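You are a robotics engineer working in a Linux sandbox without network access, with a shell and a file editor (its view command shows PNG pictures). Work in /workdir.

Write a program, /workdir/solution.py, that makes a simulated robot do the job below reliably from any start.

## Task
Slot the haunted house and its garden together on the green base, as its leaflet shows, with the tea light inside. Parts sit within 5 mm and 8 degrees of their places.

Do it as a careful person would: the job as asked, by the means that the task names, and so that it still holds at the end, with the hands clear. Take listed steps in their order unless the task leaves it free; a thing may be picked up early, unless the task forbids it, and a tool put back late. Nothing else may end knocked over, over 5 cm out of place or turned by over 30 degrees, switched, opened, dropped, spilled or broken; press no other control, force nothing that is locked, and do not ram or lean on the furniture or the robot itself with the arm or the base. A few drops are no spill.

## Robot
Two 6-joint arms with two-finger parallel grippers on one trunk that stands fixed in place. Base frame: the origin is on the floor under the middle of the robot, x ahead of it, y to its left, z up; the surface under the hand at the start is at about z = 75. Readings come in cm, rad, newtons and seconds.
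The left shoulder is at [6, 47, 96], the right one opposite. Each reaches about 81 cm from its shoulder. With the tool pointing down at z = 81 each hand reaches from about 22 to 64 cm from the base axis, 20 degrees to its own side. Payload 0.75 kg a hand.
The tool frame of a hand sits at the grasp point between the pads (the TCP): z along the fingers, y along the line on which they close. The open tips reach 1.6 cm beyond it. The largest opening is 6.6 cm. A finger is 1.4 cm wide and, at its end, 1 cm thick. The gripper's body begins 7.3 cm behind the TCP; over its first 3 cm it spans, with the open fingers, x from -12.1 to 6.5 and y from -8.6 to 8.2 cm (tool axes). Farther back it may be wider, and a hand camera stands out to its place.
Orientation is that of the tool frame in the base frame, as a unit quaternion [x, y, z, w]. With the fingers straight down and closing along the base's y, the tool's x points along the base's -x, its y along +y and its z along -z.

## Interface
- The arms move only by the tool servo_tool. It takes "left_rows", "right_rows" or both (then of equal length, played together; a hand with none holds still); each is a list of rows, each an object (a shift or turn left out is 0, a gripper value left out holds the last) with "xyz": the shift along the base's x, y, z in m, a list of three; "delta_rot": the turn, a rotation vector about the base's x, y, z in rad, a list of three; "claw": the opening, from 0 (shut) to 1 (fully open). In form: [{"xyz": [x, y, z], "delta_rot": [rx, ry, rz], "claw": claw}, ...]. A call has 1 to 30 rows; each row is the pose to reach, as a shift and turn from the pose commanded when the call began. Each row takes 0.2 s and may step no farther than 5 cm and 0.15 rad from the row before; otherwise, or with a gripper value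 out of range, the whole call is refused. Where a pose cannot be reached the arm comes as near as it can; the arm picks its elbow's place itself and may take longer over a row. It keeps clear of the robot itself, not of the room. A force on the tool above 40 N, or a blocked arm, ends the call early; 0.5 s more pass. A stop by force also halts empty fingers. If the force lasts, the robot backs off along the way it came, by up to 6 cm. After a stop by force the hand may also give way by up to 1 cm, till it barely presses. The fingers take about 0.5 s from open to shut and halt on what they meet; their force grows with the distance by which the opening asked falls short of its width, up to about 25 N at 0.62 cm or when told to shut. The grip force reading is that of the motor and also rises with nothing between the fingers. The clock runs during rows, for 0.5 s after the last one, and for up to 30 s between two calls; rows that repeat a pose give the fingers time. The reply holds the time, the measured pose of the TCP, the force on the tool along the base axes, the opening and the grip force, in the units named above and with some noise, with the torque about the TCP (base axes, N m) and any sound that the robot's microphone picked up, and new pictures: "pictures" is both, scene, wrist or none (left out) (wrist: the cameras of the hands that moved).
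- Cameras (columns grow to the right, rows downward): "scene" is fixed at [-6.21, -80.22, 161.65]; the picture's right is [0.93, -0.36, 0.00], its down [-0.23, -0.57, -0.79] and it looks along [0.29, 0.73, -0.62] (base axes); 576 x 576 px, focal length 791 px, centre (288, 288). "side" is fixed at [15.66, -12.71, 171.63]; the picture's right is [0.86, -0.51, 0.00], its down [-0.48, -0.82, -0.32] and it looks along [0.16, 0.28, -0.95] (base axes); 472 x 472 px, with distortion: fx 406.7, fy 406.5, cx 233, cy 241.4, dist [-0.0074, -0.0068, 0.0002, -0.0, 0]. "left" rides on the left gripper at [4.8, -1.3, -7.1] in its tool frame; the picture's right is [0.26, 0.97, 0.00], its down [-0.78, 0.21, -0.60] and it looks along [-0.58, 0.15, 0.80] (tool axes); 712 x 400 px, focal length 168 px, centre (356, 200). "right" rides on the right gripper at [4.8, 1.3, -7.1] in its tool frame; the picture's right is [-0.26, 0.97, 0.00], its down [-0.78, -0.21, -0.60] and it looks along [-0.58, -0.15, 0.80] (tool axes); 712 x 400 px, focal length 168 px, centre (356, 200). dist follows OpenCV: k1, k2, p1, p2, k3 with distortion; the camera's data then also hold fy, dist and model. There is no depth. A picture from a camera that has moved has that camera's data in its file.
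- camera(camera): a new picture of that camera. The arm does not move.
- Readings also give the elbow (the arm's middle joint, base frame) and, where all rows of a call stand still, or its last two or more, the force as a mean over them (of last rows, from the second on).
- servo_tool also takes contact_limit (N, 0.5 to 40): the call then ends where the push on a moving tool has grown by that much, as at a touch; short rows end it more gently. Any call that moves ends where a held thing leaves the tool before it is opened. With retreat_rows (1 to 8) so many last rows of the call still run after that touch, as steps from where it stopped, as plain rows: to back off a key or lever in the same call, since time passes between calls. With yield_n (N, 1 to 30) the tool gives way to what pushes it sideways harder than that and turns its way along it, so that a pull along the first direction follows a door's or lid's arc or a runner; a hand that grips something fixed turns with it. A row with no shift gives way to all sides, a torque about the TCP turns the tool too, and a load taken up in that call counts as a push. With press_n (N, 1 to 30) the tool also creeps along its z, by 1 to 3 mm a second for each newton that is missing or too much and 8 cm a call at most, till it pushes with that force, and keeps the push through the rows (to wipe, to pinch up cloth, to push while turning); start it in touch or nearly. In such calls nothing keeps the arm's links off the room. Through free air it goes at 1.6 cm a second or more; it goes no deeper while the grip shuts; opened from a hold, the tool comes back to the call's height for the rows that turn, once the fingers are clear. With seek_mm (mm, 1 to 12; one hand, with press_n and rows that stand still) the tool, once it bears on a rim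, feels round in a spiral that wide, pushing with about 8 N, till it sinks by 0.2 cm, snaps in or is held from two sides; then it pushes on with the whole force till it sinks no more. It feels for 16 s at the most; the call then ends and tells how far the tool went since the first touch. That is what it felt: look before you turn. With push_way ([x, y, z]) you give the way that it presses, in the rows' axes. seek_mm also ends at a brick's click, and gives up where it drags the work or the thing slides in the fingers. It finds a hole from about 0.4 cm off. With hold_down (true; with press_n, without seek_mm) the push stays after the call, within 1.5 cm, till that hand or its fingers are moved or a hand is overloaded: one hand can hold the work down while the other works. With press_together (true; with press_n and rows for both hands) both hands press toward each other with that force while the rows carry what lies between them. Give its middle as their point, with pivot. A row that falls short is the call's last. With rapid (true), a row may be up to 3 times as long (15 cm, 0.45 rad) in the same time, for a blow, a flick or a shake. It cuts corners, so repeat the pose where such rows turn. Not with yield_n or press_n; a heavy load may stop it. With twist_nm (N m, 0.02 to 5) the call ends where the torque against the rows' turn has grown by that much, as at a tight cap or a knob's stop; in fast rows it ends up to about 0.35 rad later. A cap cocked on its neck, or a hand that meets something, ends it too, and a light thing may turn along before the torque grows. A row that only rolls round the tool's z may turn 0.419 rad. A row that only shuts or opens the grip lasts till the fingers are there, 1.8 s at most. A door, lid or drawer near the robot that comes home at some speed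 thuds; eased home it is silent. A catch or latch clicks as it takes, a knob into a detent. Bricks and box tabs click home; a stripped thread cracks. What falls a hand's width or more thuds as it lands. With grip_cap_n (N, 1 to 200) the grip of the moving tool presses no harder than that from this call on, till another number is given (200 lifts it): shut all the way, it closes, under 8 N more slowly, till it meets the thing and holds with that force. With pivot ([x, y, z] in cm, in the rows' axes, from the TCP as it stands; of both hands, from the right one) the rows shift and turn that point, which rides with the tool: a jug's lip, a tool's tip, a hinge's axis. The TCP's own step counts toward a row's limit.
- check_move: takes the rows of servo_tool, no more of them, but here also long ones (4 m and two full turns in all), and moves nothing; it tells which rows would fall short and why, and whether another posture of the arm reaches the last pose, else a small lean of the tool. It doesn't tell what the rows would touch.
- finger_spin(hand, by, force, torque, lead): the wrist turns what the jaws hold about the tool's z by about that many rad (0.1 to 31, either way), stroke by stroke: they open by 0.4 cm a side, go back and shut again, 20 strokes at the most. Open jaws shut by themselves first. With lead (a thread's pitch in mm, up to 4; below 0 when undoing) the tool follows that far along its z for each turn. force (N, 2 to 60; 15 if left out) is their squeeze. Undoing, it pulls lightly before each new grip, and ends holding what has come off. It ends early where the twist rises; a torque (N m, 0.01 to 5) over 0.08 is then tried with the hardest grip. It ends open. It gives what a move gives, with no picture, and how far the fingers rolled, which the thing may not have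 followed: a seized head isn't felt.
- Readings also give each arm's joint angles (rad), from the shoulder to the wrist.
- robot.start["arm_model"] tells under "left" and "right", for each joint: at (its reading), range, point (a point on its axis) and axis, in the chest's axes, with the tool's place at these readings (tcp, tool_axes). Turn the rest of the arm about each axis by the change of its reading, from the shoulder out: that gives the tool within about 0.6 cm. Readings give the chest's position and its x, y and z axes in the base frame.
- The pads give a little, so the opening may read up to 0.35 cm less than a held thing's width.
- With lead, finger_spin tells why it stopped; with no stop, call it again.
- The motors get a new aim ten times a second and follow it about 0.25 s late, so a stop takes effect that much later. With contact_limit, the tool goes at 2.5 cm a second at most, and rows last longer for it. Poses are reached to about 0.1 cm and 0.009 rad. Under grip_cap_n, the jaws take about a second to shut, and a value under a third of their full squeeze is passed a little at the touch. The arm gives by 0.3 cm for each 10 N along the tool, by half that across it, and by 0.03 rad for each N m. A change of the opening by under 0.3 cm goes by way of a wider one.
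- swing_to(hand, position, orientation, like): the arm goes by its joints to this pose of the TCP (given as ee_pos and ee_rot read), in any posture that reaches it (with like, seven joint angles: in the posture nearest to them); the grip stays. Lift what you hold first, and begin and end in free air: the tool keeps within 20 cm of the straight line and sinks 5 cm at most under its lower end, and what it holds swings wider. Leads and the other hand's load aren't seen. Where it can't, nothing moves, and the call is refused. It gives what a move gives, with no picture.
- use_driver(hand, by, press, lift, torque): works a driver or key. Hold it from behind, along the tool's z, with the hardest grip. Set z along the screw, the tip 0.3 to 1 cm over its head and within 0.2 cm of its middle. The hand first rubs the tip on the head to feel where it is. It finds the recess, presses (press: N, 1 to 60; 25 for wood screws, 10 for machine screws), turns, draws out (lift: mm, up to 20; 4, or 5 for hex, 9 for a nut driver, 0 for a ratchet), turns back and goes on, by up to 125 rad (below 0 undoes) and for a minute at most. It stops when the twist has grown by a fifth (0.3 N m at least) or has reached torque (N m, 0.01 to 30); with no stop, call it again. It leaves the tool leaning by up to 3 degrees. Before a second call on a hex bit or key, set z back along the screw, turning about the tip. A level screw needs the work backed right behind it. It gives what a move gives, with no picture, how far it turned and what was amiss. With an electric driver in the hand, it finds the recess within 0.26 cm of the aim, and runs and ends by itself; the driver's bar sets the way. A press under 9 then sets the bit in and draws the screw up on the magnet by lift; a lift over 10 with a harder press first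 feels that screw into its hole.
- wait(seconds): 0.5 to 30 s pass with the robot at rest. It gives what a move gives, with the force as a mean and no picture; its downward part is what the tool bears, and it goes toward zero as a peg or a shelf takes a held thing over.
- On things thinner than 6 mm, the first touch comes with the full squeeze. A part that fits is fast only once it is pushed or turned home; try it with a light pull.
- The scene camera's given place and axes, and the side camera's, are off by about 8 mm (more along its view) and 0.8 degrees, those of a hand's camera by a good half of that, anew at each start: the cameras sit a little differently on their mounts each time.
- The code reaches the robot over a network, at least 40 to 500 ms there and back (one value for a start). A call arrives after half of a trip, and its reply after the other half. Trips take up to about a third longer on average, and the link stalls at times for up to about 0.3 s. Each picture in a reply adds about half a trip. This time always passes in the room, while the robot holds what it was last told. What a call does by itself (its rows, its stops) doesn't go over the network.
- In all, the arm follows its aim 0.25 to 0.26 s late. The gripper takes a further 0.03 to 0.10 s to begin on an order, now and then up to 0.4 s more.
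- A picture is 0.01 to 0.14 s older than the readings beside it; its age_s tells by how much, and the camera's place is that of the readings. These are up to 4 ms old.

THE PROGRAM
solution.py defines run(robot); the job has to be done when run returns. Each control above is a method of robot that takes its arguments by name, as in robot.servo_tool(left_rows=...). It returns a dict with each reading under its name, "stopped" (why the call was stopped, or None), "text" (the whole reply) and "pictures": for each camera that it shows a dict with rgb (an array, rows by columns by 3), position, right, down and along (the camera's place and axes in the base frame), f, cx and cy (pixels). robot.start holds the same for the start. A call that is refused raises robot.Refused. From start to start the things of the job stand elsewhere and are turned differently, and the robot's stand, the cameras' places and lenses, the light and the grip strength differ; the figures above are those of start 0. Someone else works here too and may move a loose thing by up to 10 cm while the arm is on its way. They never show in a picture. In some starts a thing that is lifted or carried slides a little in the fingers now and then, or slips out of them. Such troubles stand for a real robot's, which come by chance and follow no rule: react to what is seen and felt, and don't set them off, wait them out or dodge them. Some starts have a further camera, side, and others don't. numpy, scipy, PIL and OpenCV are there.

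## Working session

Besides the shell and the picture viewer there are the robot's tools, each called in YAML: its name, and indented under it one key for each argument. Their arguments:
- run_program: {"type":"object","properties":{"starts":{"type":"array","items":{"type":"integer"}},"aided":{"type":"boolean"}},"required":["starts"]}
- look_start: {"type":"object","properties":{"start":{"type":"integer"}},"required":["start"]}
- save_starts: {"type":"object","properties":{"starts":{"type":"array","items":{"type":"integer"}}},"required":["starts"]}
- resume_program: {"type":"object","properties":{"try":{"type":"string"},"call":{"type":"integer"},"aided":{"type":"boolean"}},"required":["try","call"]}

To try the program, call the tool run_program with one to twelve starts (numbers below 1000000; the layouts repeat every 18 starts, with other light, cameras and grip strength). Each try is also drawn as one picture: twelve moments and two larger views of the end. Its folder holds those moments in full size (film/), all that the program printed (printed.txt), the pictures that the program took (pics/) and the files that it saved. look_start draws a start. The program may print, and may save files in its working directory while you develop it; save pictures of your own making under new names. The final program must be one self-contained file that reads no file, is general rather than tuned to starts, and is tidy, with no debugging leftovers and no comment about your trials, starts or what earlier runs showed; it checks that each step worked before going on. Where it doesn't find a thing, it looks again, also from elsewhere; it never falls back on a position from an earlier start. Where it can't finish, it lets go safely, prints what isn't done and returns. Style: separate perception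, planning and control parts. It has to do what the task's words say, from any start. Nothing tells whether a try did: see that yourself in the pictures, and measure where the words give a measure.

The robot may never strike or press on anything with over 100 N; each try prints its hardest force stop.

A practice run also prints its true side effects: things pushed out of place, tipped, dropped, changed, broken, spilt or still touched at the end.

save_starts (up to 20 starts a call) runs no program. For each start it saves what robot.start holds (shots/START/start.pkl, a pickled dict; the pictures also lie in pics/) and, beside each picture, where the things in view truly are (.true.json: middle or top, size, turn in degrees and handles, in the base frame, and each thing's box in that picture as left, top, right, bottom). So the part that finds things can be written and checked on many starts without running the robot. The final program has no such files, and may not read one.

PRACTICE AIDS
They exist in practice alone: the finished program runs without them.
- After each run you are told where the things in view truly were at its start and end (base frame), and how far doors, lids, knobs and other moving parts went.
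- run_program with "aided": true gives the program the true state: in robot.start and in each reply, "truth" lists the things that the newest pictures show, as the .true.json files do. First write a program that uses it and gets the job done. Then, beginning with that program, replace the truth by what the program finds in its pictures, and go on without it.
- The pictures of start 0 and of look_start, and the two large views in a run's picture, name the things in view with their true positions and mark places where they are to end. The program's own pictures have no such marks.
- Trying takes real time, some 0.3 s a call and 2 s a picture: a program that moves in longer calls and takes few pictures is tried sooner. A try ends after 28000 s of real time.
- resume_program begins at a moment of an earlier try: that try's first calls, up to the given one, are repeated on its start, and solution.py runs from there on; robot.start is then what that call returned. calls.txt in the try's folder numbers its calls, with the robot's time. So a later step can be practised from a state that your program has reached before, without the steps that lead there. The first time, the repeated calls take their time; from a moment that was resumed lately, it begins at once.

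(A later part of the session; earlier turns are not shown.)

```bash
cd /workdir && cat dev/src/m3_planning.py
```

```text
# ==================================================================================================
# Planning
# ==================================================================================================

FREE = 2.5
ROOMY, TIGHT = np.array([1.0, 1.3, 1.5]), np.array([0.35, 0.7, 0.5])
GRASP_ERROR = np.array([0.1, 0.4, 0.15])
STEEP, STEEPEST = 52.0, 66.0
TOUCH_DEPTH = 0.6
UNSTEADY = ("roof", "bat")
TABLE = box(-50, 150, -150, 150, TABLE_Z - 10, TABLE_Z, HIDDEN)
UNSEEN = (box(0, 150, -150, 150, TABLE_Z, TABLE_Z + 13, HIDDEN), box(58, 150, -150, 150, TABLE_Z, 101, HIDDEN))
ROOM_WALL = box(-100, 150, 59, 100, 0, 200, HIDDEN)
NEIGHBOURS = box(-20, 30, -60, -17, -BOARD, 3.0, HIDDEN)
GRIP_AXES = pose(yaw=90, roll=180)
HAND_DOWN = pose(yaw=180, roll=180)


class Setback(Exception):
    """A step did not work out, and the part has to be looked at afresh."""


def outline_points(solids, pitch):
    points = np.concatenate([np.r_[solid.corners, solid.edge_point] for solid in solids])
    return points[np.unique(np.round(points / pitch), axis=0, return_index=True)[1]]


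FINGER_POINTS = {sign: np.r_[FINGERS[sign][0].corners, outline_points(FINGERS[sign], 1.0)] for sign in (-1, 1)}
PALM_POINTS = {side: outline_points([*PALM, CAMERA_HOUSING[side]], 1.5) for side in SIDES}
FOREARM_POINTS = outline_points([FOREARM], 3.0)


def other(side):
    return SIDES[1 - SIDES.index(side)]


def reachable(chain, tool, longest=0.98, straightest=0.3):
    """The joints for a tool pose, if they stay off their limits and off a straight elbow or wrist."""
    joints = chain.solve(tool)
    if joints is None or joints[4] < straightest or stretch(chain, tool) > longest:
        return None
    return joints if within_limits(chain, joints, 0.14) else None


def within_limits(chain, joints, margin):
    """Whether joints keep a margin from their ends. The shoulder, which reads truest, needs less."""
    margin = margin * np.array([1, 0.2, 1, 1, 1, 1])
    return bool((joints > chain.limits[:, 0] + margin).all() and (joints < chain.limits[:, 1] - margin).all())


def stretch(chain, tool):
    """The share of the arm's length that a tool pose takes."""
    length = np.linalg.norm(chain.elbow - chain.shoulder) + np.linalg.norm(chain.wrist - chain.elbow)
    return np.linalg.norm(apply(tool @ inverse(chain.tool), chain.wrist) - chain.shoulder) / length


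def from_blocks(blocks, points):
    """The least distance of points from convex blocks, each (frame's inverse, solid, margin)."""
    return min(solid.distance(apply(frame, points)).min() - margin for frame, solid, margin in blocks)


class Obstacles:
    """What one arm has to keep clear of: the ground, the robot's body and the things."""

    def __init__(self, world, side, without=None, with_other_arm=True):
        self.side, self.chain, self.error = side, world.chains[side], world.error(side)
        self.ground = [(np.eye(4), TABLE, 0.0)]
        self.ground += [(inverse(world.frame(name)), SHAPES[name].solids[0], 0.0)
                        for name in BOARDS if name in world.local]
        self.body = [(np.eye(4), STAND, 0.0)]
        self.body += [(pose(*-chain.shoulder), solid, 0.0) for chain in world.chains.values() for solid in ARM_FOOT]
        self.blocks = [(np.eye(4), solid, 0.0) for solid in UNSEEN]
        if "leaflet" in world.local:
            self.blocks = [(inverse(world.frame("leaflet")), SHAPES["leaflet"].solids[0], 0.0),
                           (inverse(world.frame("garden rack")), NEIGHBOURS, 0.0)]
        self.blocks.append((np.eye(4), ROOM_WALL, 0.0))
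        clouds = [np.zeros((1, 4))]
        for name in world.things():
            if SHAPES[name].kind != "fixture" and name != without and world.parent[name] != side:
                points = apply(world.frame(name), SHAPES[name].points)
                unsteady = name in UNSTEADY and world.parent[name] == "base" and name != SUPPORT.get(without)
                clouds.append(np.c_[points, np.full(len(points), 0.4 * unsteady)])
        self.points, self.margins = np.split(np.concatenate(clouds), [3], axis=1)
        self.tree = cKDTree(self.points)
        if with_other_arm:
            self.add_arm(world, other(side))

    def add_arm(self, world, side):
        tool = world.frame(side)
        self.blocks += [(inverse(tool @ local), solid, 0.5) for solid, local in hand_solids(side, world.gaps[side])]
        self.blocks.append((inverse(world.chains[side].forearm(world.true_joints(side))), FOREARM, 1.5))

    def part_clearance(self, name, frame):
        points = apply(frame, SHAPES[name].points[::2])
        return min(from_blocks(self.ground + self.body + self.blocks, points),
                   self.tree.query(points, distance_upper_bound=6)[0].min())

    def from_hand(self, tool, gap, points, margins=0.0):
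        """The least distance of points from the hand."""
        points = apply(inverse(tool), points)
        near = (np.abs(points - [-3, 0, -10]) < [14, 13, 16]).all(1)
        points, margins = points[near], np.broadcast_to(margins, near.shape)[near]
        return min((solid.distance(points - local[:3, 3]) - margins).min(initial=np.inf)
                   for solid, local in hand_solids(self.side, gap))

    def clearances(self, joints, gap):
        """The least distances of hand and forearm from the ground, the body and the things.

        The robot guards its body by its readings, so the hand has to be clear of it by these as well.
        """
        tool = self.chain.forward(joints)
        hand = np.concatenate([PALM_POINTS[self.side]] +
                              [FINGER_POINTS[sign] + [0, sign * gap / 2, 0] for sign in (-1, 1)])
        arm = np.r_[apply(tool, hand), apply(self.chain.forearm(joints), FOREARM_POINTS)]
        body = from_blocks(self.body, arm)
        if body < FREE + 2:
            body = min(body, from_blocks(self.body, apply(self.chain.forward(joints - self.error), hand)))
        things = min(from_blocks(self.blocks, arm), self.from_hand(tool, gap, self.points, self.margins[:, 0]))
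        return np.array([from_blocks(self.ground, arm), body, things])

    def clearance(self, joints, gap):
        return self.clearances(joints, gap).min()


class Traveller:
    """Finds ways through free air for one arm and what it holds, while its fingers go to a `gap`."""

    def __init__(self, world, side, gap=None, with_other_arm=True):
        self.chain, self.start = world.chains[side], world.true_joints(side)
        self.gaps = [world.gaps[side]] + ([gap] if gap and abs(gap - world.gaps[side]) > 0.3 else [])
        self.obstacles = Obstacles(world, side, with_other_arm=with_other_arm)
        self.load = world.held(side)
        self.grip = world.local.get(self.load)

    def clearance(self, joints):
        least = min(self.obstacles.clearance(joints, gap) for gap in self.gaps)
        if self.load:
            least = min(least, self.obstacles.part_clearance(self.load, self.chain.forward(joints) @ self.grip))
        return least

    def raised(self, tool, height, slant=0.0):
        """The joints for a pose this much higher, drawn towards the shoulder where the reach is short."""
        inward = unit((self.chain.shoulder - tool[:3, 3]) * [1, 1, 0])
        for draw in (0, 0.05, 0.12, 0.25, 0.5, 1.0):
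            lifted = moved(tool, height * (UP + slant + draw * inward))
            if stretch(self.chain, lifted) < 0.986 - 0.0012 * min(height, 10):
                joints = self.chain.solve(lifted)
                if joints is not None and within_limits(self.chain, joints, 0.1):
                    return joints
        return None

    def slant(self, tool):
        """The sideways shift for each cm of height with which hand and load rise most freely from a pose."""
        def crowding(slant):
            rises = [self.raised(tool, height, slant) for height in (1, 2, 3, 4.5, 6, 8)]
            return sum(9 if joints is None else max(1.8 - self.clearance(joints), 0) ** 2 for joints in rises)

        backwards = tool[:3, 2] / tool[2, 2] - UP
        slants = [0 * backwards, backwards / 2, backwards]
        if self.load and fallen(self.load, tool @ self.grip):
            slants += [0.6 * pose(yaw=yaw)[:3, 0] for yaw in range(0, 360, 45)]
        return min(slants, key=crowding)

    def free_above(self, tool, least=0.0, slant=0.0):
        """The joints for the lowest pose above a tool pose that lies in free air, or else the freest."""
        best = (-np.inf, None)
        for height in np.arange(least, least + 17, 1.0):
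            joints = self.raised(tool, height, slant)
            if joints is not None:
                best = max(best, (min(self.clearance(joints), FREE), joints), key=lambda entry: entry[0])
                if best[0] >= FREE:
                    break
        return best[1]

    def _is_clear(self, stations, needed):
        for start, end in zip(stations, stations[1:]):
            count = int(np.abs((end - start) * [60, 60, 45, 25, 25, 12]).max() / 1.5) + 2
            shares = np.random.default_rng(0).permutation(np.linspace(0, 1, count))
            if any(self.clearance(start + share * (end - start)) < needed for share in shares):
                return False
        return True

    def route(self, goal, squeeze=0.0):
        """Stations in joint space that lead to the goal, by way of higher poses or a detour if need be.

        The way may pass things nearer than is usual by `squeeze`.
        """
        @functools.cache
        def tops(height):
            ends = self.start, goal
            found = [self.raised(tool, height - tool[2, 3]) if height > (tool := self.chain.forward(end))[2, 3]
                     else end for end in ends]
            usable = all(top is not None and self._is_clear([end, top], needed) for end, top in zip(ends, found))
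            return found if usable else None

        needed = min(FREE - 0.5 - squeeze, min(map(self.clearance, (self.start, goal))) - 0.3 - squeeze / 3)
        draws = np.random.default_rng(0).standard_normal((16, 6)) * [0.3, 0.2, 0.3, 0.3, 0.3, 0.3]
        high = [0.5, 0, 0, 0.5, 0.5, 0.5] * (self.start + goal) + [0, -0.3, 1.7, 0, 0, 0]
        detours = [[parking(self.chain)], *([joints] for joints in high + draws
                                            if joints[4] > 0.3 and within_limits(self.chain, joints, 0.14))]
        for between, height in itertools.product([[], *detours], (0, 92, 97, 102, 108, 114)):
            if tops(height) and self._is_clear(stations := [tops(height)[0], *between, tops(height)[1]], needed):
                return [*stations, goal]
        return None

    def any_route(self, goal):
        """The roomiest of the routes, down to a narrow one."""
        return next(filter(None, (self.route(goal, squeeze) for squeeze in (0.0, 0.5, 1.0))), None)


def parking(chain):
    """The joints at which an arm is out of the other's way."""
    return chain.solve(moved(HAND_DOWN, chain.shoulder + [24, -np.sign(chain.shoulder[1]) * 8, 10]))


@dataclass
class Place:
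    """A pose for a part, given in a parent, and the heights over it at which the part enters a guide."""

    parent: str
    local: np.ndarray
    entries: tuple = (0.0,)
    final: bool = False

    def frame(self, world):
        return world.frame(self.parent) @ self.local


def final_place(name):
    parent = SUPPORT.get(name, "base")
    local = inverse(STEPS.get(parent, np.eye(4))) @ STEPS[name]
    return Place(parent, local, ENTRIES.get(name, (TAB_DEPTH,)), True)


class Descent:
    """The way of a held part down to a place: at a slant while it is high, and then straight.

    `aside` shifts the aim along the x and y of the place.
    """

    def __init__(self, world, name, place):
        self.world, self.name, self.place = world, name, place
        self.side, self.grip = world.parent[name], world.local[name]
        self.clear, self.slant, self.aside = place.entries[0] + 1.0, 0.0, (0.0, 0.0)
        traveller = Traveller(world, self.side, with_other_arm=False)
        self.slant = traveller.slant(self.tool(self.clear))
        self.top = traveller.free_above(self.tool(self.clear), 1, self.slant)

    def tool(self, height):
        """The tool's pose that has the part this high over its place."""
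        shift = height * UP + max(height - self.clear, 0) * self.slant
        frame = moved(self.place.frame(self.world) @ pose(*self.aside), shift)
        return frame @ inverse(self.world.local[self.name])

    def joints(self, height):
        joints = self.world.chains[self.side].solve(self.tool(height))
        if joints is None:
            raise Setback("the place is out of reach")
        return joints

    def height(self):
        return self.world.frame(self.name)[2, 3] - self.place.frame(self.world)[2, 3]

    def stray(self):
        """How far the part's lowest end stands off along the x and y of the place."""
        return (inverse(self.place.frame(self.world)) @ self.world.frame(self.side) @ self.foot())[:2, 3]

    def foot(self):
        """The part's lowest end in the tool frame."""
        return self.world.local[self.name] @ pose(z=SHAPES[self.name].foot[1])


def pad(name):
    """The point of the tool that comes to a part's hold."""
    return TIP - 0.5 * SHAPES[name].round * UP


def hold_of(name, grip):
    _, y, z = apply(grip, pad(name))
    holds = SHAPES[name].waists if edgewise(name, grip) else SHAPES[name].pinches
    return min(holds, key=lambda hold: np.hypot(hold.y - y, hold.z - z))


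def opening(name, grip, releasing=False):
    """The gap with which the fingers come to a part, or leave it. One that a brush would shift gets more room."""
    width = hold_of(name, grip).width
    return min(MAX_GAP, width + ((1.8, 1.1) if width > PLY else (1.6, 0.8))[releasing and name not in UNSTEADY])


@functools.cache
def grips(name, lying):
    """The ways to take a part, each as a grip and a cost.

    A plate that lies flat is taken by its edges, with the lower corner of the slanting finger tips.
    One that leans steeply is pinched, and the fingers may have to turn it a little.
    """
    shape = SHAPES[name]
    if shape.kind == "plate" and lying:
        edges = [(pose(0, hold.y, hold.z, pitch=sign * slope, roll=180) @
                  pose(*[0.49 * sign * np.sign(90 - slope), 0, 0] - TIP), hold.cost)
                 for hold in shape.waists for sign in (-1, 1) for slope in (33, 39, 45, 51, 57, 72, 90, 108, 126)]
        faces = [(pose(0, hold.y, hold.z, yaw=twist, roll=tilt) @ GRIP_AXES @ pose(*-TIP), hold.cost + abs(twist) / 4)
                 for hold in shape.pinches for twist in (0, -20, 20) for tilt in range(-135, 136, 15)]
        return edges + faces
    limit = 162 if shape.kind == "pumpkin" or lying else 63 if shape.round else 45
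    twists = (0, -22, 22, -44, 44, -66, 66) if shape.kind == "pumpkin" else (0,)
    return [(pose(0, hold.y, hold.z, pitch=twist, roll=tilt) @ GRIP_AXES @ pose(*-pad(name)),
             hold.cost + abs(twist) / 4)
            for hold in shape.pinches for twist in twists for tilt in range(-limit, limit + 1, 18 if twist else 9)]
< truncated lines 312-330 >
...part has to go straight up from that pose, or come straight down to it, by `rise`. The grip that
    a hand already has on it is measured, so it needs no room for the error of a grasp.
    """

    def __init__(self, world, name, frame, taking, rise=0.0):
        self.name, self.frame, self.chains = name, levelled(name, frame), world.chains
        self.taking, self.rise, self.fallen = taking, rise, fallen(name, frame)
        self.held, self.measured = world.parent[name] in SIDES, inverse(world.local[name])
        self.obstacles = {side: Obstacles(world, side, name, with_other_arm=False) for side in SIDES}
        self.own = apply(frame, SHAPES[name].points)
        self.spun, self.reached, self.rated = self.frame @ np.array(spins(name)), {}, {}

    def postures(self, side, grip):
        """The spins at which an arm reaches a grip, each with a cost that leaves out the obstacles."""
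        chain, key = self.chains[side], (side, grip.tobytes())
        if key not in self.reached:
            tools, found = self.spun @ grip, []
            leans = np.degrees(np.arccos(np.clip(-tools[:, 2, 2], -1, 1)))
            for index in np.flatnonzero((leans < STEEPEST) & (np.abs(tools[:, 2, 1]) < 0.4)):
                tool, lean = tools[index], leans[index]
                if (joints := reachable(chain, tool, 0.99, 0.17)) is None:
                    continue
                length = max(stretch(chain, tool), stretch(chain, moved(tool, self.rise * UP)))
                if length < 0.997:
                    excesses = [(lean - (STEEPEST if self.held else STEEP)) / 3,
                                (length - 0.94) / 0.03, (length - 0.98) / 0.003,
                                (joints[1] - 1.05) / 0.06, (joints[1] - 1.16) / 0.01,
                                (0.7 - joints[4]) / 0.3, (0.32 - joints[4]) / 0.04]
                    strains = [lean / 25, tool[2, 1] / 0.12, joints[5] / 3.5, *np.maximum(excesses, 0)]
                    found.append((np.square(strains).sum(), joints, self.spun[index]))
            self.reached[key] = sorted(found, key=lambda entry: entry[0])
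        return self.reached[key]

    def best(self, side, grip):
        """The least cost of a grip, and the part's pose with the spin that gives it."""
        key, best = (side, grip.tobytes()), (np.inf, None)
        if key not in self.rated:
            for cost, joints, frame in self.postures(side, grip):
                if cost < best[0]:
                    cost += self._crowding(side, joints, frame, grip, best[0] - cost)
                    best = min(best, (cost, frame), key=lambda entry: entry[0])
            self.rated[key] = best
        return self.rated[key]

    @staticmethod
    def _catches(obstacles, tool, gap):
        """Whether fingers that feel their way down and shut would catch some other thing."""
        lowest = moved(tool, -TOUCH_DEPTH * UP)
        return any(obstacles.from_hand(lowest, width, obstacles.points) < 0.1 for width in np.arange(gap, 0, -0.5))

    def _crowding(self, side, joints, frame, grip, bound):
        """The cost of the tightest spots on the way straight up from a grip."""
        obstacles, least, cost = self.obstacles[side], np.full(3, np.inf), 0.0
        tool, gap = frame @ grip, opening(self.name, grip, not self.taking)
        away = -tool[:3, 2] if edgewise(self.name, grip) else UP
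        spared = GRASP_ERROR * (self.held and np.allclose(grip, self.measured))
        if self.fallen and self._catches(obstacles, tool, gap):
            return np.inf
        for height in (0, 1.5, 3.5, 6, 9):
            joints = self.chains[side].solve(moved(tool, height * UP)) if height else joints
            if joints is None:
                return cost if height > max(self.rise, 3.5) else np.inf
            least = np.minimum(least, obstacles.clearances(joints, gap) + spared)
            if least.min() < -0.1 or obstacles.from_hand(moved(tool, height * away), gap, self.own) < 0.03:
                return np.inf
            cost = ([2, 8, 5] * np.maximum(ROOMY - least, 0) ** 2 + 30 * np.maximum(TIGHT - least, 0)).sum()
            if cost > bound:
                break
        return cost


def best_leg(source, target, choices, limit=np.inf):
    """The cheapest of the (side, grip, cost) choices that suits both ends, as (cost, side, grip).

    Where none is cheaper than the limit, that is returned, with no side and no grip.
    """
    ends, bounds, best = [end for end in (source, target) if end], [], (limit, None, None)
    for side, grip, cost in choices:
        if cost < limit and all(end.postures(side, grip) for end in ends):
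            bounds.append((cost + sum(end.postures(side, grip)[0][0] for end in ends), side, grip, cost))
    for bound, side, grip, cost in sorted(bounds, key=lambda entry: entry[0]):
        if bound < best[0]:
            for end in ends:
                cost += end.best(side, grip)[0] if cost < best[0] else 0
            best = min(best, (cost, side, grip), key=lambda entry: entry[0])
    return best


def spare_slots(world, name):
    """Free slots or holes of the base in which a part can stand for a while."""
    shape = SHAPES[name]
    half, lowest = shape.foot
    places = {"plate": [Place("base", pose(x, y, -TAB_DEPTH - lowest), (TAB_DEPTH,))
                        for x, y, length in sorted(SLOTS["base"], key=lambda slot: -slot[2]) if length >= half],
              "pumpkin": [Place("base", pose(x, y), (PEG,)) for x, y in HOLES["base"]]}.get(shape.kind, [])
    obstacles = Obstacles(world, SIDES[0], name, with_other_arm=False)
    return [place for place in places
            if obstacles.tree.query(apply(place.frame(world), shape.points))[0].min() > 0.8]


def spare_ground(world, name, boards=BOARDS):
    """Free, even spots on the boards where a part can lie for a while."""
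    shape, found = SHAPES[name], []
    obstacles = Obstacles(world, SIDES[0], name, with_other_arm=False)
    support = 2.0 if shape.round else shape.radius - 1.5
    for board in boards:
        half_x, half_y = SHAPES[board].corners.max(0)[:2] - support - 0.5
        pits = [(x, y + along) for x, y, half in SLOTS[board] for along in np.linspace(-half, half, 7)]
        pits += [*HOLES[board], *([(3, 0), *arc(3, 0, 2)] if board == "base" else [])]
        for spot in itertools.product(np.arange(-half_x, half_x, 1.0), np.arange(-half_y, half_y, 1.0)):
            centre = apply(world.frame(board), [*spot, 1.5])
            room = obstacles.tree.query(centre)[0] - shape.radius
            if room > 2.4 and (not shape.round or np.linalg.norm(np.subtract(pits, spot), axis=1).min() > 1.9):
                far = max(np.linalg.norm(centre - world.chains[side].shoulder) for side in SIDES)
                found.append((far - 2 * min(room, 5), board, spot, centre))
    kept = []
    for _, board, spot, centre in sorted(found, key=lambda entry: entry[0]):
        if len(kept) < 5 and all(np.linalg.norm(centre - entry[2]) > 6 for entry in kept):
            kept.append((board, spot, centre))
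    usual = shape.rests[:1 + tipped(name, world.frame(name))]
    tips = {"pumpkin": shape.rests[1:3], "plate": (90,)}.get(shape.kind, usual)
    rests = [resting(shape, tip, yaw) for tip in tips for yaw in (range(0, 360, 90) if tip else (0,))]
    finger_room = 0.3 * (shape.kind == "plate")
    return [Place(board, pose(*spot, finger_room) @ rest) for board, spot, _ in kept for rest in rests]


def above_free_spot(world, name):
    """Joints from which a held part can be lowered on to a free spot just as it hangs, or None."""
    side, shape = world.parent[name], SHAPES[name]
    traveller = Traveller(world, side, with_other_arm=False)
    bottom = np.r_[world.centre(name)[:2], apply(world.frame(name), shape.corners)[:, 2].min()]
    for place in spare_ground(world, name):
        tool = moved(world.frame(side), apply(place.frame(world), shape.centre) - bottom)
        joints = reachable(traveller.chain, tool)
        if joints is not None and traveller.obstacles.clearance(joints, MAX_GAP) > 0:
            return traveller.free_above(tool, 2)
    return None


@dataclass
class Transfer:
    """One arm takes a part from `source` with a grip and leaves it at a place."""

    cost: float
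    side: str
    grip: np.ndarray
    source: np.ndarray
    place: Place


RELAY_COST = 7.0
JAM_COST = 20.0
STRANDED = 40.0


def built_up(world, name):
    """A copy of the world in which the steps before that of a part are done."""
    later = world.copy()
    for part in itertools.takewhile(lambda part: part != name, STEPS):
        later.put(part, "base", STEPS[part], SEATED)
    return later


def plan_transfer(world, name, failed=(), jammed=(), later=None):
    """The next move of a part: to its final place or, where no grip serves both ends, to a spare one.

    Grips like the `failed` (side, grip) cost more, and so do the places at which the part, held as it is,
    has `jammed`. Given a `later` world, the part is set aside on a rack.
    """
    def surcharge(side, grip):
        return 3 * sum(side == hand and np.abs(to_twist(inverse(grip) @ tried) / spread(1, 12)).max() < 1
                       for hand, tried in failed)

    def toll(place):
        return JAM_COST * sum(np.linalg.norm((place.frame(world) - jam.frame(world))[:3, 3]) < 1 for jam in jammed)

    def choices(frame):
        return [(side, grip, cost + surcharge(side, grip))
                for side in SIDES for grip, cost in grips(name, tipped(name, frame))]

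    def stops():
        if not later:
            yield from ((place, RELAY_COST) for place in spare_slots(world, name))
        if SHAPES[name].kind != "plate" or tipped(name, world.frame(name)):
            yield from ((place, RELAY_COST + 4) for place in spare_ground(world, name, BOARDS[bool(later):]))

    holder = world.parent[name] if world.parent[name] in SIDES else None
    first = [(holder, inverse(world.local[name]), 0)] if holder else choices(world.frame(name))
    source = None if holder else Handling(world, name, world.frame(name), True)
    final = final_place(name)
    goal = Handling(later or world, name, final.frame(later or world), False, final.entries[0])
    direct = [(side, grip, cost + toll(final)) for side, grip, cost in first]
    best = (np.inf,) * 5 if later else (*best_leg(source, goal, direct), goal, final)
    for place, detour in stops():
        if best[0] < detour + 4:
            break
        stop, detour = Handling(world, name, place.frame(world), True), detour + toll(place)
        cost, side, grip = best_leg(source, stop, first, best[0] - detour - 2)
        if side and (holder or mismatch(SHAPES[name], stop.frame, source.frame) > 1):
            onward = Handling(later, name, place.frame(world), True) if later else stop
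            second = choices(onward.frame)
            from_above = [(hand, way, price + angle_between(way[:3, 2], -UP) / 3) for hand, way, price in second]
            rest, last, _ = best_leg(onward, goal, second, best[0] - detour - cost)
            cost += detour + (rest if last else STRANDED + best_leg(onward, None, from_above)[0])
            best = min(best, (cost, side, grip, stop, place), key=lambda option: option[0])
    cost, side, grip, target, place = best
    if not np.isfinite(cost):
        return None
    local = inverse(world.frame(place.parent)) @ target.best(side, grip)[1]
    return Transfer(cost, side, grip, source and source.best(side, grip)[1], replace(place, local=local))


def hemmed_in(world, name):
    """Whether a part had better be set aside before the others go up round it."""
    later = built_up(world, name)
    left = plan_transfer(later, name)
    if left and left.cost < 25:
        return False
    aside = plan_transfer(world, name, later=later)
    return bool(aside) and (not left or aside.cost + 5 < left.cost)


def sight_line(side):
    """A frame at a hand's camera whose z points at the part of the picture that the fingers leave free."""
    return pose(*CAMERA_MOUNT[side][:3, 3], pitch=-12)


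def viewpoints(world, side, target, obstacles, elevations=(25, 42, 60), distances=(17, 22, 29)):
    """For each direction, the nearest reachable and free pose from which a camera looks at a point."""
    for elevation, azimuth in itertools.product(elevations, range(0, 360, 30)):
        for distance, spin in itertools.product(distances, (180, 0, 90, -90)):
            sight = pose(*target, yaw=azimuth, pitch=-90 - elevation) @ pose(z=-distance, yaw=spin)
            tool = sight @ inverse(sight_line(side))
            joints = reachable(world.chains[side], tool)
            if (joints is not None and abs(joints[3]) < 1.4 and stretch(world.chains[side], tool) < 0.96 and
                    obstacles.clearance(joints, MAX_GAP) > FREE + 0.7):
                yield joints
                break


def blur_left(world, side, joints, name):
    """How uncertain a part's corners would still be after a look from these joints."""
    twin = world.supposing(side, joints)
    twin.gaps[side] = MAX_GAP
    edges = visible_edges(twin, View(twin, side), name)
    weight = edges.weight * np.where(edges.known.all(1), 1, 0.5)
    weight *= min(1.0, INDEPENDENT_EDGES / (weight.sum() + 1e-9))
    shape = SHAPES[name]
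    carry = adjoint(pose(*shape.centre))
    prior = carry @ np.diag(spread((0.3 if shape.round else 0.1, 0.3, 0.3), 4) ** 2) @ carry.T
    after = np.linalg.inv(np.linalg.inv(prior) + (edges.rows.T * weight) @ edges.rows / EDGE_NOISE ** 2)
    corners = shape.corners * [0, 0, 1] if shape.round else shape.corners
    pull = np.concatenate([np.broadcast_to(np.eye(3), (len(corners), 3, 3)), -skew(corners)], axis=2)
    return np.sqrt(np.einsum("nij,jk,nik->", pull, after, pull) / len(corners))


def best_viewpoints(world, side, name, obstacles):
    """Joints from which an arm can look at a part, the most telling first."""
    target, now = world.centre(name), world.true_joints(side)
    found = list(viewpoints(world, side, target, obstacles))
    if world.gaps[side] > MAX_GAP - 0.5 and obstacles.clearance(now, MAX_GAP) > FREE:
        found.append(now)
    return sorted(found, key=lambda joints: blur_left(world, side, joints, name) + 0.008 * np.abs(joints - now).max())


def search_viewpoint(world, side, spot, taken, distances):
    """Joints from which an arm looks closely down at a spot, away from the camera places already taken."""
    chain, now = world.chains[side], world.true_joints(side)

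    def cost(joints):
        camera = apply(chain.forward(joints), CAMERA_MOUNT[side][:3, 3])
        apart = min([np.linalg.norm(camera - place) for place in taken] + [14])
        return np.abs(joints - now).max() - apart / 3 + np.linalg.norm(camera - spot) / 3

    obstacles = Obstacles(world, side, with_other_arm=False)
    return min(viewpoints(world, side, spot, obstacles, (45, 60, 75), distances), key=cost, default=None)
```

```bash
cd /workdir && cat dev/src/m5_job.py
```

```text
# ==================================================================================================
# The job
# ==================================================================================================

LEAFLET_BY_RACK = pose(15.8, 24.1, -BOARD)
LEAFLET_DOUBT = spread((0.5, 0.5, 0.05), (0.1, 0.3, 0.7))
PUMPKINS = ("first pumpkin", "second pumpkin")
LOOSE = ("roof", "tea light", *PUMPKINS)
UNDER_ROOF = tuple(STEPS)[:5]
ATTEMPTS = 12
MOST_KNOCKS = 3
OUTLOOKS = {"right": ((31, -16), (46, -14), (36, -28), (36, -4)), "left": ((31, 26), (44, 24), (38, 12), (30, 40))}

AT_TIPS = pose(*TIP)
GRASP_TOLERANCE = spread((0.2, 0.12, 0.15), (1.5, 3, 1.5))
PLATE_TOLERANCE = spread((0.07, 0.12, 0.22), (1.2, 1.5, 1.0))
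ROUND_TOLERANCE = spread((0.08, 0.08, 0.22), (2.5, 2.5, 30))
HOVER = 0.5
FEELING, SEATING = 8.0, 12.0


def deviation(name, first, second):
    """The distance in cm and the angle in degrees between two poses of a part, apart from its symmetry."""
    shape = SHAPES[name]
    distance = np.linalg.norm(apply(first, shape.centre) - apply(second, shape.centre))
    if shape.round:
        return distance, angle_between(first[:3, 2], second[:3, 2])
    return distance, min(np.degrees(np.linalg.norm(to_twist(inverse(first @ spin) @ second)[3:]))
                         for spin in spins(name))


class Job:
    """Puts the kit together, part by part, and checks each move in the pictures of both hands."""

    def __init__(self, robot):
        self.world = World(robot.start)
        self.arms = Arms(robot, self.world)
        self.views, self.sightings = [], {}
        self.stations = {name: [] for name in SHAPES}
        self.failed, self.jammed = [], []

    # ---- Looking -----------------------------------------------------------------------------

    def look(self, *sides, focus=None):
        """Takes pictures and updates the world from them, also for what was moved, the part in focus last."""
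        world = self.world
        self.views, self.sightings = self.arms.pictures(sides), {name: [] for name in [*SHAPES, *SIDES]}
        for view in self.views:
            track(world, view, view.side)
        if "base" in world.local:
            self.sightings["base"] = track_base(world, self.views)
        for view in self.views:
            for name in [*world.things(), other(view.side)]:
                if name not in (focus, "base") and world.parent.get(name) not in SIDES:
                    self.sightings[name].append(track(world, view, name))
        for name in ("base", *LOOSE):
            seen = pooled(self.sightings[name])
            if seen.amount > 12 * SHAPES[name].radius and seen.share < 0.33 and world.parent[name] is None:
                find(world, self.views, name, world.centre(name), least=CLEAR)
        if focus:
            self.sightings[focus] = [track(world, view, focus) for view in self.views]

    def confirm(self, name):
        """Whether the newest views show a thing. One that they don't show clearly is sought in them anew."""
        world, sightings = self.world, self.sightings[name]
        if any(sighting.clear for sighting in sightings):
            return True
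        least = max([0.45] + [sighting.share for sighting in sightings if sighting])
        guess = world.parent[name], world.local[name]
        return find(world, self.views, name, world.centre(name), [guess], least) or any(sightings)

    def look_at_load(self, name, *sides):
        """Measures how a part sits in the fingers."""
        self.check_load(name)
        self.look(*sides)
        return measure_grip(self.world, self.views, name)

    def overhead(self, side, x, y, height=104.0):
        """Takes a hand high above a spot, or as near to it as the arm reaches."""
        chain, spot = self.world.chains[side], np.array([x, y, height])
        while (joints := reachable(chain, moved(HAND_DOWN, spot))) is None:
            spot += 0.08 * (chain.forward(parking(chain))[:3, 3] - spot)
        self.go(side, joints, MAX_GAP)

    def calibrate(self, side):
        """Finds how a hand's camera sits, from pictures of the fingers against one background or another."""
        for spot in OUTLOOKS[side]:
            self.overhead(side, *spot)
            views = []
            for gap in (1.5, 4.0, MAX_GAP):
                self.arms.grip(side, gap)
                views += self.arms.pictures([side])
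            if fit_mount(self.world, views):
                return

    def survey(self):
        """Finds the boards, the leaflet and the loose parts, and calibrates the arms on the way."""
        world, views = self.world, []
        for side in OUTLOOKS:
            self.calibrate(side)
        for spots in zip(*OUTLOOKS.values()):
            for side, spot in zip(OUTLOOKS, spots):
                self.overhead(side, *spot)
            self.look(*SIDES)
            views += self.views
            for name in BOARDS:
                if name not in world.local:
                    find(world, views[-4:], name)
            if all(name in world.local for name in BOARDS) and len(views) > 2:
                break
        else:
            raise Setback("the base and the racks were not all found")
        world.put("leaflet", None, world.frame("garden rack") @ LEAFLET_BY_RACK, LEAFLET_DOUBT)
        for view in views:
            track(world, view, "leaflet")
        for name in LOOSE:
            find(world, views[-4:], name)
        for name in LOOSE:
            if name not in world.local:
                self.search(name)
            elif name in PUMPKINS:
                self.search(name, world.centre(name))

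    def views_of(self, spot, distances):
        """Looks at a spot from two sides with a free hand."""
        world, views = self.world, []
        free = [side for side in SIDES if not world.held(side)]
        for side in sorted(free * 2, key=lambda side: np.linalg.norm(world.chains[side].shoulder - spot)):
            taken = [world.frame(eye(view.side), view)[:3, 3] for view in views]
            if len(views) < 2 and (joints := search_viewpoint(world, side, spot, taken, distances)) is not None:
                self.go(side, joints, MAX_GAP)
                self.look(side)
                views += self.views
        return views

    def guesses(self, name):
        """The (parent, pose) at which a thing is believed to be, or was lately."""
        world = self.world
        present = [(world.parent[name], world.local[name])] if name in world.local else []
        return [*present, *self.stations[name][-2:], *([RACKED[name]] if name in RACKED else [])]

    def inspect(self, name, spot):
        """Whether a close look shows a thing near a spot."""
        views = self.views_of(spot, (15, 19, 26) if SHAPES[name].radius < 4 else (24, 29))
        return bool(views) and find(self.world, views, name, spot, self.guesses(name))

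    def search(self, name, last=None):
        """Looks for a thing where it last was, and then all over the bench. Returns whether it is found.

        What is seen from afar has to pass a close look, or else it is noted as a decoy.
        """
        world, decoys = self.world, []
        spots = [apply(world.frame(board), (x, y, 0)) for board, x, y in (
            ("base", 12, 2), ("garden rack", -12, 0), ("garden rack", 9, -8), ("garden rack", 12, 12),
            ("garden rack", -8, -10), ("wall rack", 9, -6), ("base", -6, 0), ("wall rack", -9, 0))]
        if last is not None:
            if self.inspect(name, last):
                return True
            spots.sort(key=lambda spot: np.linalg.norm((spot - last)[:2]))
        for spot in spots:
            views = self.views_of(spot, (24, 29))
            while views and len(decoys) < 6 and find(world, views, name, None, self.guesses(name), decoys=decoys):
                seen = world.centre(name)
                if self.inspect(name, seen):
                    return True
                decoys.append(seen)
        return False

    # ---- Moving ------------------------------------------------------------------------------

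    def go(self, side, joints, gap=None):
        """Takes an arm through free air to these joints; the other arm makes way if it has to."""
        world = self.world
        if joints is None:
            raise Setback("the place is out of reach")
        traveller = Traveller(world, side, gap)
        unhindered = Traveller(world, side, gap, with_other_arm=False).clearance(joints)
        stations = traveller.route(joints) if traveller.clearance(joints) >= min(unhindered, FREE) else None
        if stations is None:
            self.send_off(other(side))
            stations = Traveller(world, side, gap).any_route(joints)
        load = world.held(side)
        if stations is None or not self.arms.travel(side, stations, gap):
            if load:
                self.check_load(load)
            raise Setback("the arm did not get through")

    def park(self, side, way=Traveller.route):
        """Takes an arm out of the other's way. Returns whether it got there."""
        stations = way(Traveller(self.world, side), parking(self.world.chains[side]))
        return stations is not None and self.arms.travel(side, stations)

    def send_off(self, side):
        """Parks an arm, after the other one if that hems it in."""
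        if not self.park(side):
            self.park(other(side))
            if not self.park(side, Traveller.any_route):
                raise Setback("the arm could not make way")

    def make_room(self, side, tool):
        """Sends the other arm off if it is near a pose that this one is about to take."""
        world, joints = self.world, self.world.chains[side].solve(tool)
        if joints is None:
            raise Setback("the place is out of reach")
        obstacles = Obstacles(world.supposing(side, joints), other(side))
        if obstacles.clearance(world.true_joints(other(side)), world.gaps[other(side)]) < FREE - 0.5:
            self.send_off(other(side))

    def withdraw(self, side, least=0.0, slanting=False):
        """Lifts a hand into free air, straight up or slanting away from what is near."""
        world = self.world
        start, traveller = world.frame(side), Traveller(world, side, with_other_arm=False)
        joints = traveller.free_above(start, least, traveller.slant(start) if slanting else 0)
        if joints is not None:
            top = world.chains[side].forward(joints)
            if top[2, 3] - start[2, 3] > 0.2:
                self.arms.line(side, top)

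    def in_fingers(self, name):
        """Whether the fingers press on a part, and stand far enough apart to hold it."""
        world, side = self.world, self.world.parent[name]
        return (side in SIDES and self.arms.squeezes(side) and
                world.gaps[side] > max(hold_of(name, inverse(world.local[name])).width - 0.9, 0.07))

    def check_load(self, name):
        if not self.in_fingers(name):
            raise Setback("it is not in the fingers")

    # ---- Taking ------------------------------------------------------------------------------

    def take(self, name, transfer):
        """Brings the fingers round a part, shuts them and lifts it clear."""
        world, arms, side = self.world, self.arms, transfer.side
        source, centre = world.frame(name), world.centre(name)
        planned, gap = transfer.source @ transfer.grip, opening(name, transfer.grip)

        def tool():
            if SHAPES[name].round:
                return moved(planned, world.centre(name) - centre)
            return world.frame(name) @ inverse(source) @ planned

        def watch_part():
            if world.parent[name] is None:
                lay(world, name, world.frame(name), 0.2, 2)
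            self.look(side, focus=name)
            if not self.confirm(name):
                raise Setback("it is not where it was")
            distance, angle = deviation(name, world.frame(name), source)
            if distance > 1.0 or angle > 14:
                raise Setback("it lies otherwise than it did")

        self.make_room(side, planned)
        self.go(side, Traveller(world, side, gap, False).free_above(planned, 2), gap)
        watch_part()
        top = apply(world.frame(name), SHAPES[name].corners)[:, 2].max() - apply(tool(), TIP)[2]
        arms.settle(side, moved(tool(), (top + 0.6) * UP), AT_TIPS, 2 * GRASP_TOLERANCE, 3)
        if not arms.line(side, tool(), 0.5, contact_limit=15):
            raise Setback("the fingers met something")
        if world.parent[name] is None:
            watch_part()
        if arms.settle(side, tool(), AT_TIPS, GRASP_TOLERANCE) > 3:
            raise Setback("the fingers did not get round it")
        self.stations[name].append((world.parent[name], world.local[name]))
        if edgewise(name, transfer.grip):
            arms.touch_down(side, TOUCH_DEPTH, FEELING - 2)
        width = hold_of(name, transfer.grip).width
        arms.shut(side, width)
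        self.enter_grip(name, side)
        gripped = self.in_fingers(name) and world.gaps[side] < width + 0.5
        if not (gripped and self.lift(name, side)):
            arms.relax(side)
            arms.grip(side, gap)
            world.put(name, *self.stations[name][-1], spread(0.2, 2))
            raise Setback("it sticks" if gripped else "the fingers did not shut on it")

    def enter_grip(self, name, side):
        """Notes that the fingers hold a part. They draw it into their middle, and may turn a propped one on edge."""
        world = self.world
        on_edge = propped(name, world.frame(name)) and world.gaps[side] < 2 * PLY
        world.attach(name, side)
        if on_edge:
            across, along, _ = world.local[name][1, :3]
            world.local[name] = world.local[name] @ pose(yaw=np.degrees(np.arctan(along / across)))
        hold = hold_of(name, inverse(world.local[name]))
        world.local[name] = moved(world.local[name], [0, -apply(world.local[name], (0, hold.y, hold.z))[1], 0])
        world.loosen(name, spread((0.1, 0.04, 0.1), (1.5, 3, 1.5)), pinch_frame(world, name))

    def lift(self, name, side):
        """Lifts a gripped part clear and looks at it. Returns whether it came free; if not, it is set back.

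        The base is loose, and comes along with a part that binds in it. With a fallen part, the fingers
        may have caught something else.
        """
        world, arms = self.world, self.arms
        start, lying = world.frame(side), fallen(name, world.frame(name))
        in_base = self.stations[name][-1][0] == "base"
        if not arms.draw_out(side, 1.6, may_rock=not in_base):
            return False
        self.withdraw(side, slanting=lying)
        alone = self.look_at_load(name, side) or not lying
        if in_base:
            alone = alone and self.confirm("base") and track(world.copy(), self.views[0], "base").clear
        if not alone:
            arms.line(side, start, 0.5, contact_limit=15)
        return alone

    # ---- Putting -----------------------------------------------------------------------------

    def put(self, name, place):
        """Carries the held part to a place, feels it in and lets it go."""
        way = Descent(self.world, name, place)
        self.make_room(way.side, way.tool(0))
        self.go(way.side, way.top)
        self.check_load(name)
        self.watch(way)
        for entry, floor in zip(place.entries, [*(entry + 1.0 for entry in place.entries[1:]), None]):
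            self.thread(way, entry, floor)
        if place.final and name in UNSTEADY:
            self.true_up(way)
        self.release(name, way.side, place)

    def watch(self, way):
        """Brings the other hand's camera to where it sees a held part above its entry."""
        world, helper = self.world, other(way.side)
        twins = [world.supposing(way.side, way.joints(height)) for height in (way.place.entries[0], 0)]
        obstacles = Obstacles(world, helper)
        for twin in twins:
            obstacles.add_arm(twin, way.side)
        for joints in best_viewpoints(twins[0], helper, way.name, obstacles)[:4]:
            stations = Traveller(world, helper, MAX_GAP).route(joints)
            if stations is not None and self.arms.travel(helper, stations, MAX_GAP):
                return
        if not self.park(helper, Traveller.any_route):
            raise Setback("the other arm could not make way")

    def thread(self, way, entry, floor):
        """Takes the part through an entry, down to a height or else home. It aims off against its misses."""
        world, arms, strays = self.world, self.arms, [np.zeros(2)]
        for attempt, probe in enumerate((0, 0, 0, 0.17, -0.17)):
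            way.aside = aside = [probe, 0] - np.mean(strays, axis=0)
            self.line_up(way, entry)
            self.enter(way, entry)
            self.lower(way, floor, FEELING + attempt)
            way.aside = (0.0, 0.0)
            if floor and way.height() < floor + 0.4 or self.sits(way):
                return
            strays.append(np.clip(way.stray() - aside, -0.35, 0.35))
            arms.relax(way.side)
            arms.line(way.side, moved(world.frame(way.side), (entry + 1.0 - way.height()) * UP), 0.5)
        self.jammed.append(way.place)
        raise Setback("it does not go in")

    def line_up(self, way, entry):
        """Brings the part to just above an entry, by turns of looking and correcting."""
        world, arms, name, side, place = self.world, self.arms, way.name, way.side, way.place
        tolerance = (ROUND_TOLERANCE if SHAPES[name].round else PLATE_TOLERANCE) * (1 if entry else 2)
        board, before, chain = "base" if place.final else place.parent, place.frame(world), world.chains[side]
        for attempt in range(5):
            if not self.look_at_load(name, *([side] if attempt % 2 else [other(side), side])) and attempt > 1:
                raise Setback("it is not seen in the fingers")
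            if entry == place.entries[0] and deviation(name, world.local[name], way.grip)[1] > 12:
                raise Setback("it has turned in the fingers")
            if not self.confirm(board):
                self.withdraw(side)
                self.search(board, world.centre(board))
                raise Setback("its place was not seen")
            if np.linalg.norm((place.frame(world) - before)[:3, 3]) > 1.5:
                raise Setback("its place has moved")
            aim = chain.forward(chain.swung(way.joints(entry), HOVER))
            miss = arms.miss(side, aim, way.foot())
            if np.linalg.norm(miss[:2]) > 0.7 or np.abs(miss / tolerance)[3:].max() > 4:
                arms.settle(side, way.tool(max(way.height(), entry + 1.0)), way.foot(), 3 * tolerance, 2)
            left = arms.settle(side, aim, way.foot(), tolerance, 5, entry > 0)
            if left < 1.5 and np.abs(miss / tolerance).max() < 4:
                return

    def enter(self, way, entry):
        """Dips the part to the level of an entry and, unless it is in, takes out the drift of the dip."""
        arms, side = self.arms, way.side
        for _ in range(3):
            above = way.height() - entry
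            if above < 0.2 or not arms.dip(side, above + 0.1, contact_limit=8):
                break
        if entry and way.height() > entry - 0.3 and arms.push(side) < FEELING - 2:
            inward = unit((self.world.chains[side].shoulder - self.world.centre(way.name)) * [1, 1, 0])
            window = spread((0.13, 0.13 if SHAPES[way.name].round else 0.19, 0.25), (4, 4, 3))
            arms.settle(side, moved(way.tool(way.height()), 0.05 * inward), way.foot(), window, 4)

    def lower(self, way, floor, force):
        """Lowers the part in short steps till it is at a height, or resists with about this force."""
        arms, side = self.arms, way.side
        start, top = self.world.frame(side), way.height()
        height, aimed, progress = top, top, 1.0
        while height > (floor + 0.25 if floor else -0.8) and height - aimed < 1.2:
            seating = way.name not in UNSTEADY and height < min(0.45, way.place.entries[-1] / 2)
            step = ((SEATING if seating else force) - arms.push(side)) / STIFFNESS
            if step < 0.15 and progress < 0.1:
                return
            aimed -= np.clip(step, 0.15, 0.45)
            free = arms.line(side, moved(start, (aimed - top) * UP), 0.45, True, contact_limit=15)
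            self.check_load(way.name)
            height, progress = way.height(), height - way.height()
            if not free:
                return

    def sits(self, way):
        """Whether the held part is home. The push may have shifted the base and the parts near it a little."""
        world, name = self.world, way.name
        world.loosen("base", spread((0.05, 0.05, 0.005), (0.01, 0.01, 0.2)))
        for part in contents(world, "base"):
            if np.linalg.norm(world.centre(part) - world.centre(name)) < 9:
                world.loosen(part, JOSTLED)
        self.look_at_load(name, other(way.side), way.side)
        home, shape = way.place.frame(world), SHAPES[name]
        distance, angle = deviation(name, world.frame(name), home)
        across = apply(inverse(home) @ world.frame(name), (0, 0, shape.foot[1] / 2))[0] * (shape.kind == "plate")
        return way.height() < 0.3 and distance < 0.65 and abs(across) < 0.3 and angle < (14 if shape.round else 8)

    def true_up(self, way):
        """Draws the roof, or the bat and the roof with it, to the middle of the play along the ridge."""
        world, arms, name, side = self.world, self.arms, way.name, way.side
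        for _ in range(3):
            middle = apply(world.frame("base") @ STEPS[name], SHAPES[name].centre)
            ridge = world.frame("base")[:3, 0]
            miss = (middle - world.centre(name)) @ ridge
            if abs(miss) < 0.17:
                return
            arms.relax(side)
            arms.settle(side, moved(world.frame(side), miss * ridge + 0.05 * UP), AT_TIPS, spread(0.11, 2), 3)
            if "roof" in contents(world, "base"):
                world.loosen("roof", 2 * JOSTLED)
            self.look_at_load(name, other(side), side)

    def release(self, name, side, place):
        """Opens the fingers, draws them off and checks that the part stays."""
        world, arms = self.world, self.arms
        board = "base" if place.final else place.parent
        seat = world.within(place.parent, board) @ place.local
        self.stations[name].append((board, seat))
        arms.relax(side)
        arms.grip(side, opening(name, inverse(world.local[name]), releasing=True))
        world.put(name, board, seat, spread(0.15, 4 if SHAPES[name].round else 2))
        self.withdraw(side, 1.0, slanting=True)
        self.look(other(side), side, focus=name)
        if not self.confirm(name):
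            raise Setback("it did not stay where it was put")
        if place.final and self.in_place(name):
            world.put(name, board, seat if SHAPES[name].round else world.within(name, board), SEATED)

    # ---- The steps ---------------------------------------------------------------------------

    def in_place(self, name):
        if name not in self.world.local or self.world.parent[name] in SIDES:
            return False
        distance, angle = deviation(name, self.world.within(name, "base"), STEPS[name])
        return distance < 0.46 and angle < (20 if name in PUMPKINS else 7.5)

    def advance(self, name, aside=False):
        """Moves a part one leg on: to its place, to where it can be gripped anew, or aside."""
        world = self.world
        if world.parent[name] in SIDES:
            self.look_at_load(name, world.parent[name])
        else:
            self.jammed.clear()
            transfer = plan_transfer(world, name, self.failed, (), aside and built_up(world, name))
            if transfer is None:
                raise Setback("no grip was found for it")
            self.failed.append((transfer.side, transfer.grip))
            self.take(name, transfer)
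        transfer = plan_transfer(world, name, (), self.jammed, aside and built_up(world, name))
        if transfer is None:
            if fallen(name, world.frame(name)):
                self.let_go(name)
            raise Setback("no way was found to put it down")
        self.put(name, transfer.place)
        self.failed.clear()

    def recover(self, name):
        """Lifts the hands clear and finds out where a part is. Returns whether that is known."""
        world, last = self.world, None
        held = name in world.local and self.in_fingers(name)
        if name in world.local:
            last = world.centre(name)
            if world.parent[name] in SIDES and not held:
                last[2] = ground(world, last)[0]
                world.forget(name)
        for side in SIDES:
            self.withdraw(side)
        return held or self.search(name, last) or self.search(name)

    def fit(self, name, unsure=False, aside=False):
        """Takes a part to its place or aside, and starts afresh after a setback. Returns whether it got there."""
        self.failed.clear()
        for _ in range(ATTEMPTS):
            if self.arms.knocks >= MOST_KNOCKS:
                print(f"{name}: the arms keep meeting things, so it is left")
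                break
            try:
                if (unsure or name not in self.world.local or name in PUMPKINS) and not self.recover(name):
                    print(f"{name}: it was not found")
                    break
                if not self.in_place(name):
                    self.advance(name, aside)
                if aside or self.in_place(name):
                    return True
                unsure = False
            except Setback as setback:
                print(f"{name}: {setback}")
                unsure = True
        self.let_go(name)
        return False

    def review(self, names):
        """Looks at the house from several sides. Returns those of the parts that don't show in their places.

        The roof hides much of the walls, and bears witness for them by sitting right.
        """
        world, sightings, taken = self.world, {name: [] for name in names}, []
        for side in SIDES * 2:
            joints = search_viewpoint(world, side, apply(world.frame("base"), (0, 0, 5)), taken, (22, 27))
            if joints is not None:
                self.go(side, joints, MAX_GAP)
                self.look(side)
                taken.append(world.frame(eye(side))[:3, 3])
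                for name in names:
                    sightings[name] += self.sightings[name]
        shown = [name for name in names if any(sightings[name]) and self.in_place(name)]
        hidden = UNDER_ROOF if "roof" in shown else ("tea light",)
        return [name for name in names if name not in (*shown, *hidden)]

    def pair_pumpkins(self):
        """Gives the left hole to the pumpkin that lies nearer to the left arm."""
        world = self.world
        if all(name in world.local for name in PUMPKINS):
            first, second = (np.linalg.norm(world.centre(name) - world.chains["left"].shoulder) for name in PUMPKINS)
            if second < first:
                world.swap(*PUMPKINS)

    def let_go(self, name):
        """Sets a part that is still held down on a free spot, and lifts the hands clear."""
        world, arms = self.world, self.arms
        if name in world.local and (side := world.parent[name]) in SIDES:
            with contextlib.suppress(Setback):
                self.go(side, above_free_spot(world, name))
            lowest = apply(world.frame(name), SHAPES[name].corners)[:, 2].min()
            arms.line(side, moved(world.frame(side), (TABLE_Z - lowest) * UP), 0.5, contact_limit=8)
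            arms.grip(side, opening(name, inverse(world.local[name]), releasing=True))
            world.attach(name, None)
        for side in SIDES:
            self.withdraw(side)

    def run(self):
        world, done = self.world, []
        try:
            self.survey()
            self.pair_pumpkins()
            for name in PUMPKINS:
                if name in world.local and hemmed_in(world, name):
                    self.fit(name, aside=True)
            for name in STEPS:
                if NEEDS.get(name) in (None, *done) and self.fit(name):
                    done.append(name)
            for name in self.review(done):
                print(f"{name}: it does not show in its place")
                done.remove(name)
            for name in STEPS:
                if name not in done and NEEDS.get(name) in (None, *done) and self.fit(name, unsure=True):
                    done.append(name)
            for side in SIDES:
                self.send_off(side)
        except Setback as setback:
            print(setback)
        left = [name for name in STEPS if name not in done]
        print("Not done: " + ", ".join(left) if left else "All parts are in their places.")


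def run(robot):
    Job(robot).run()
```

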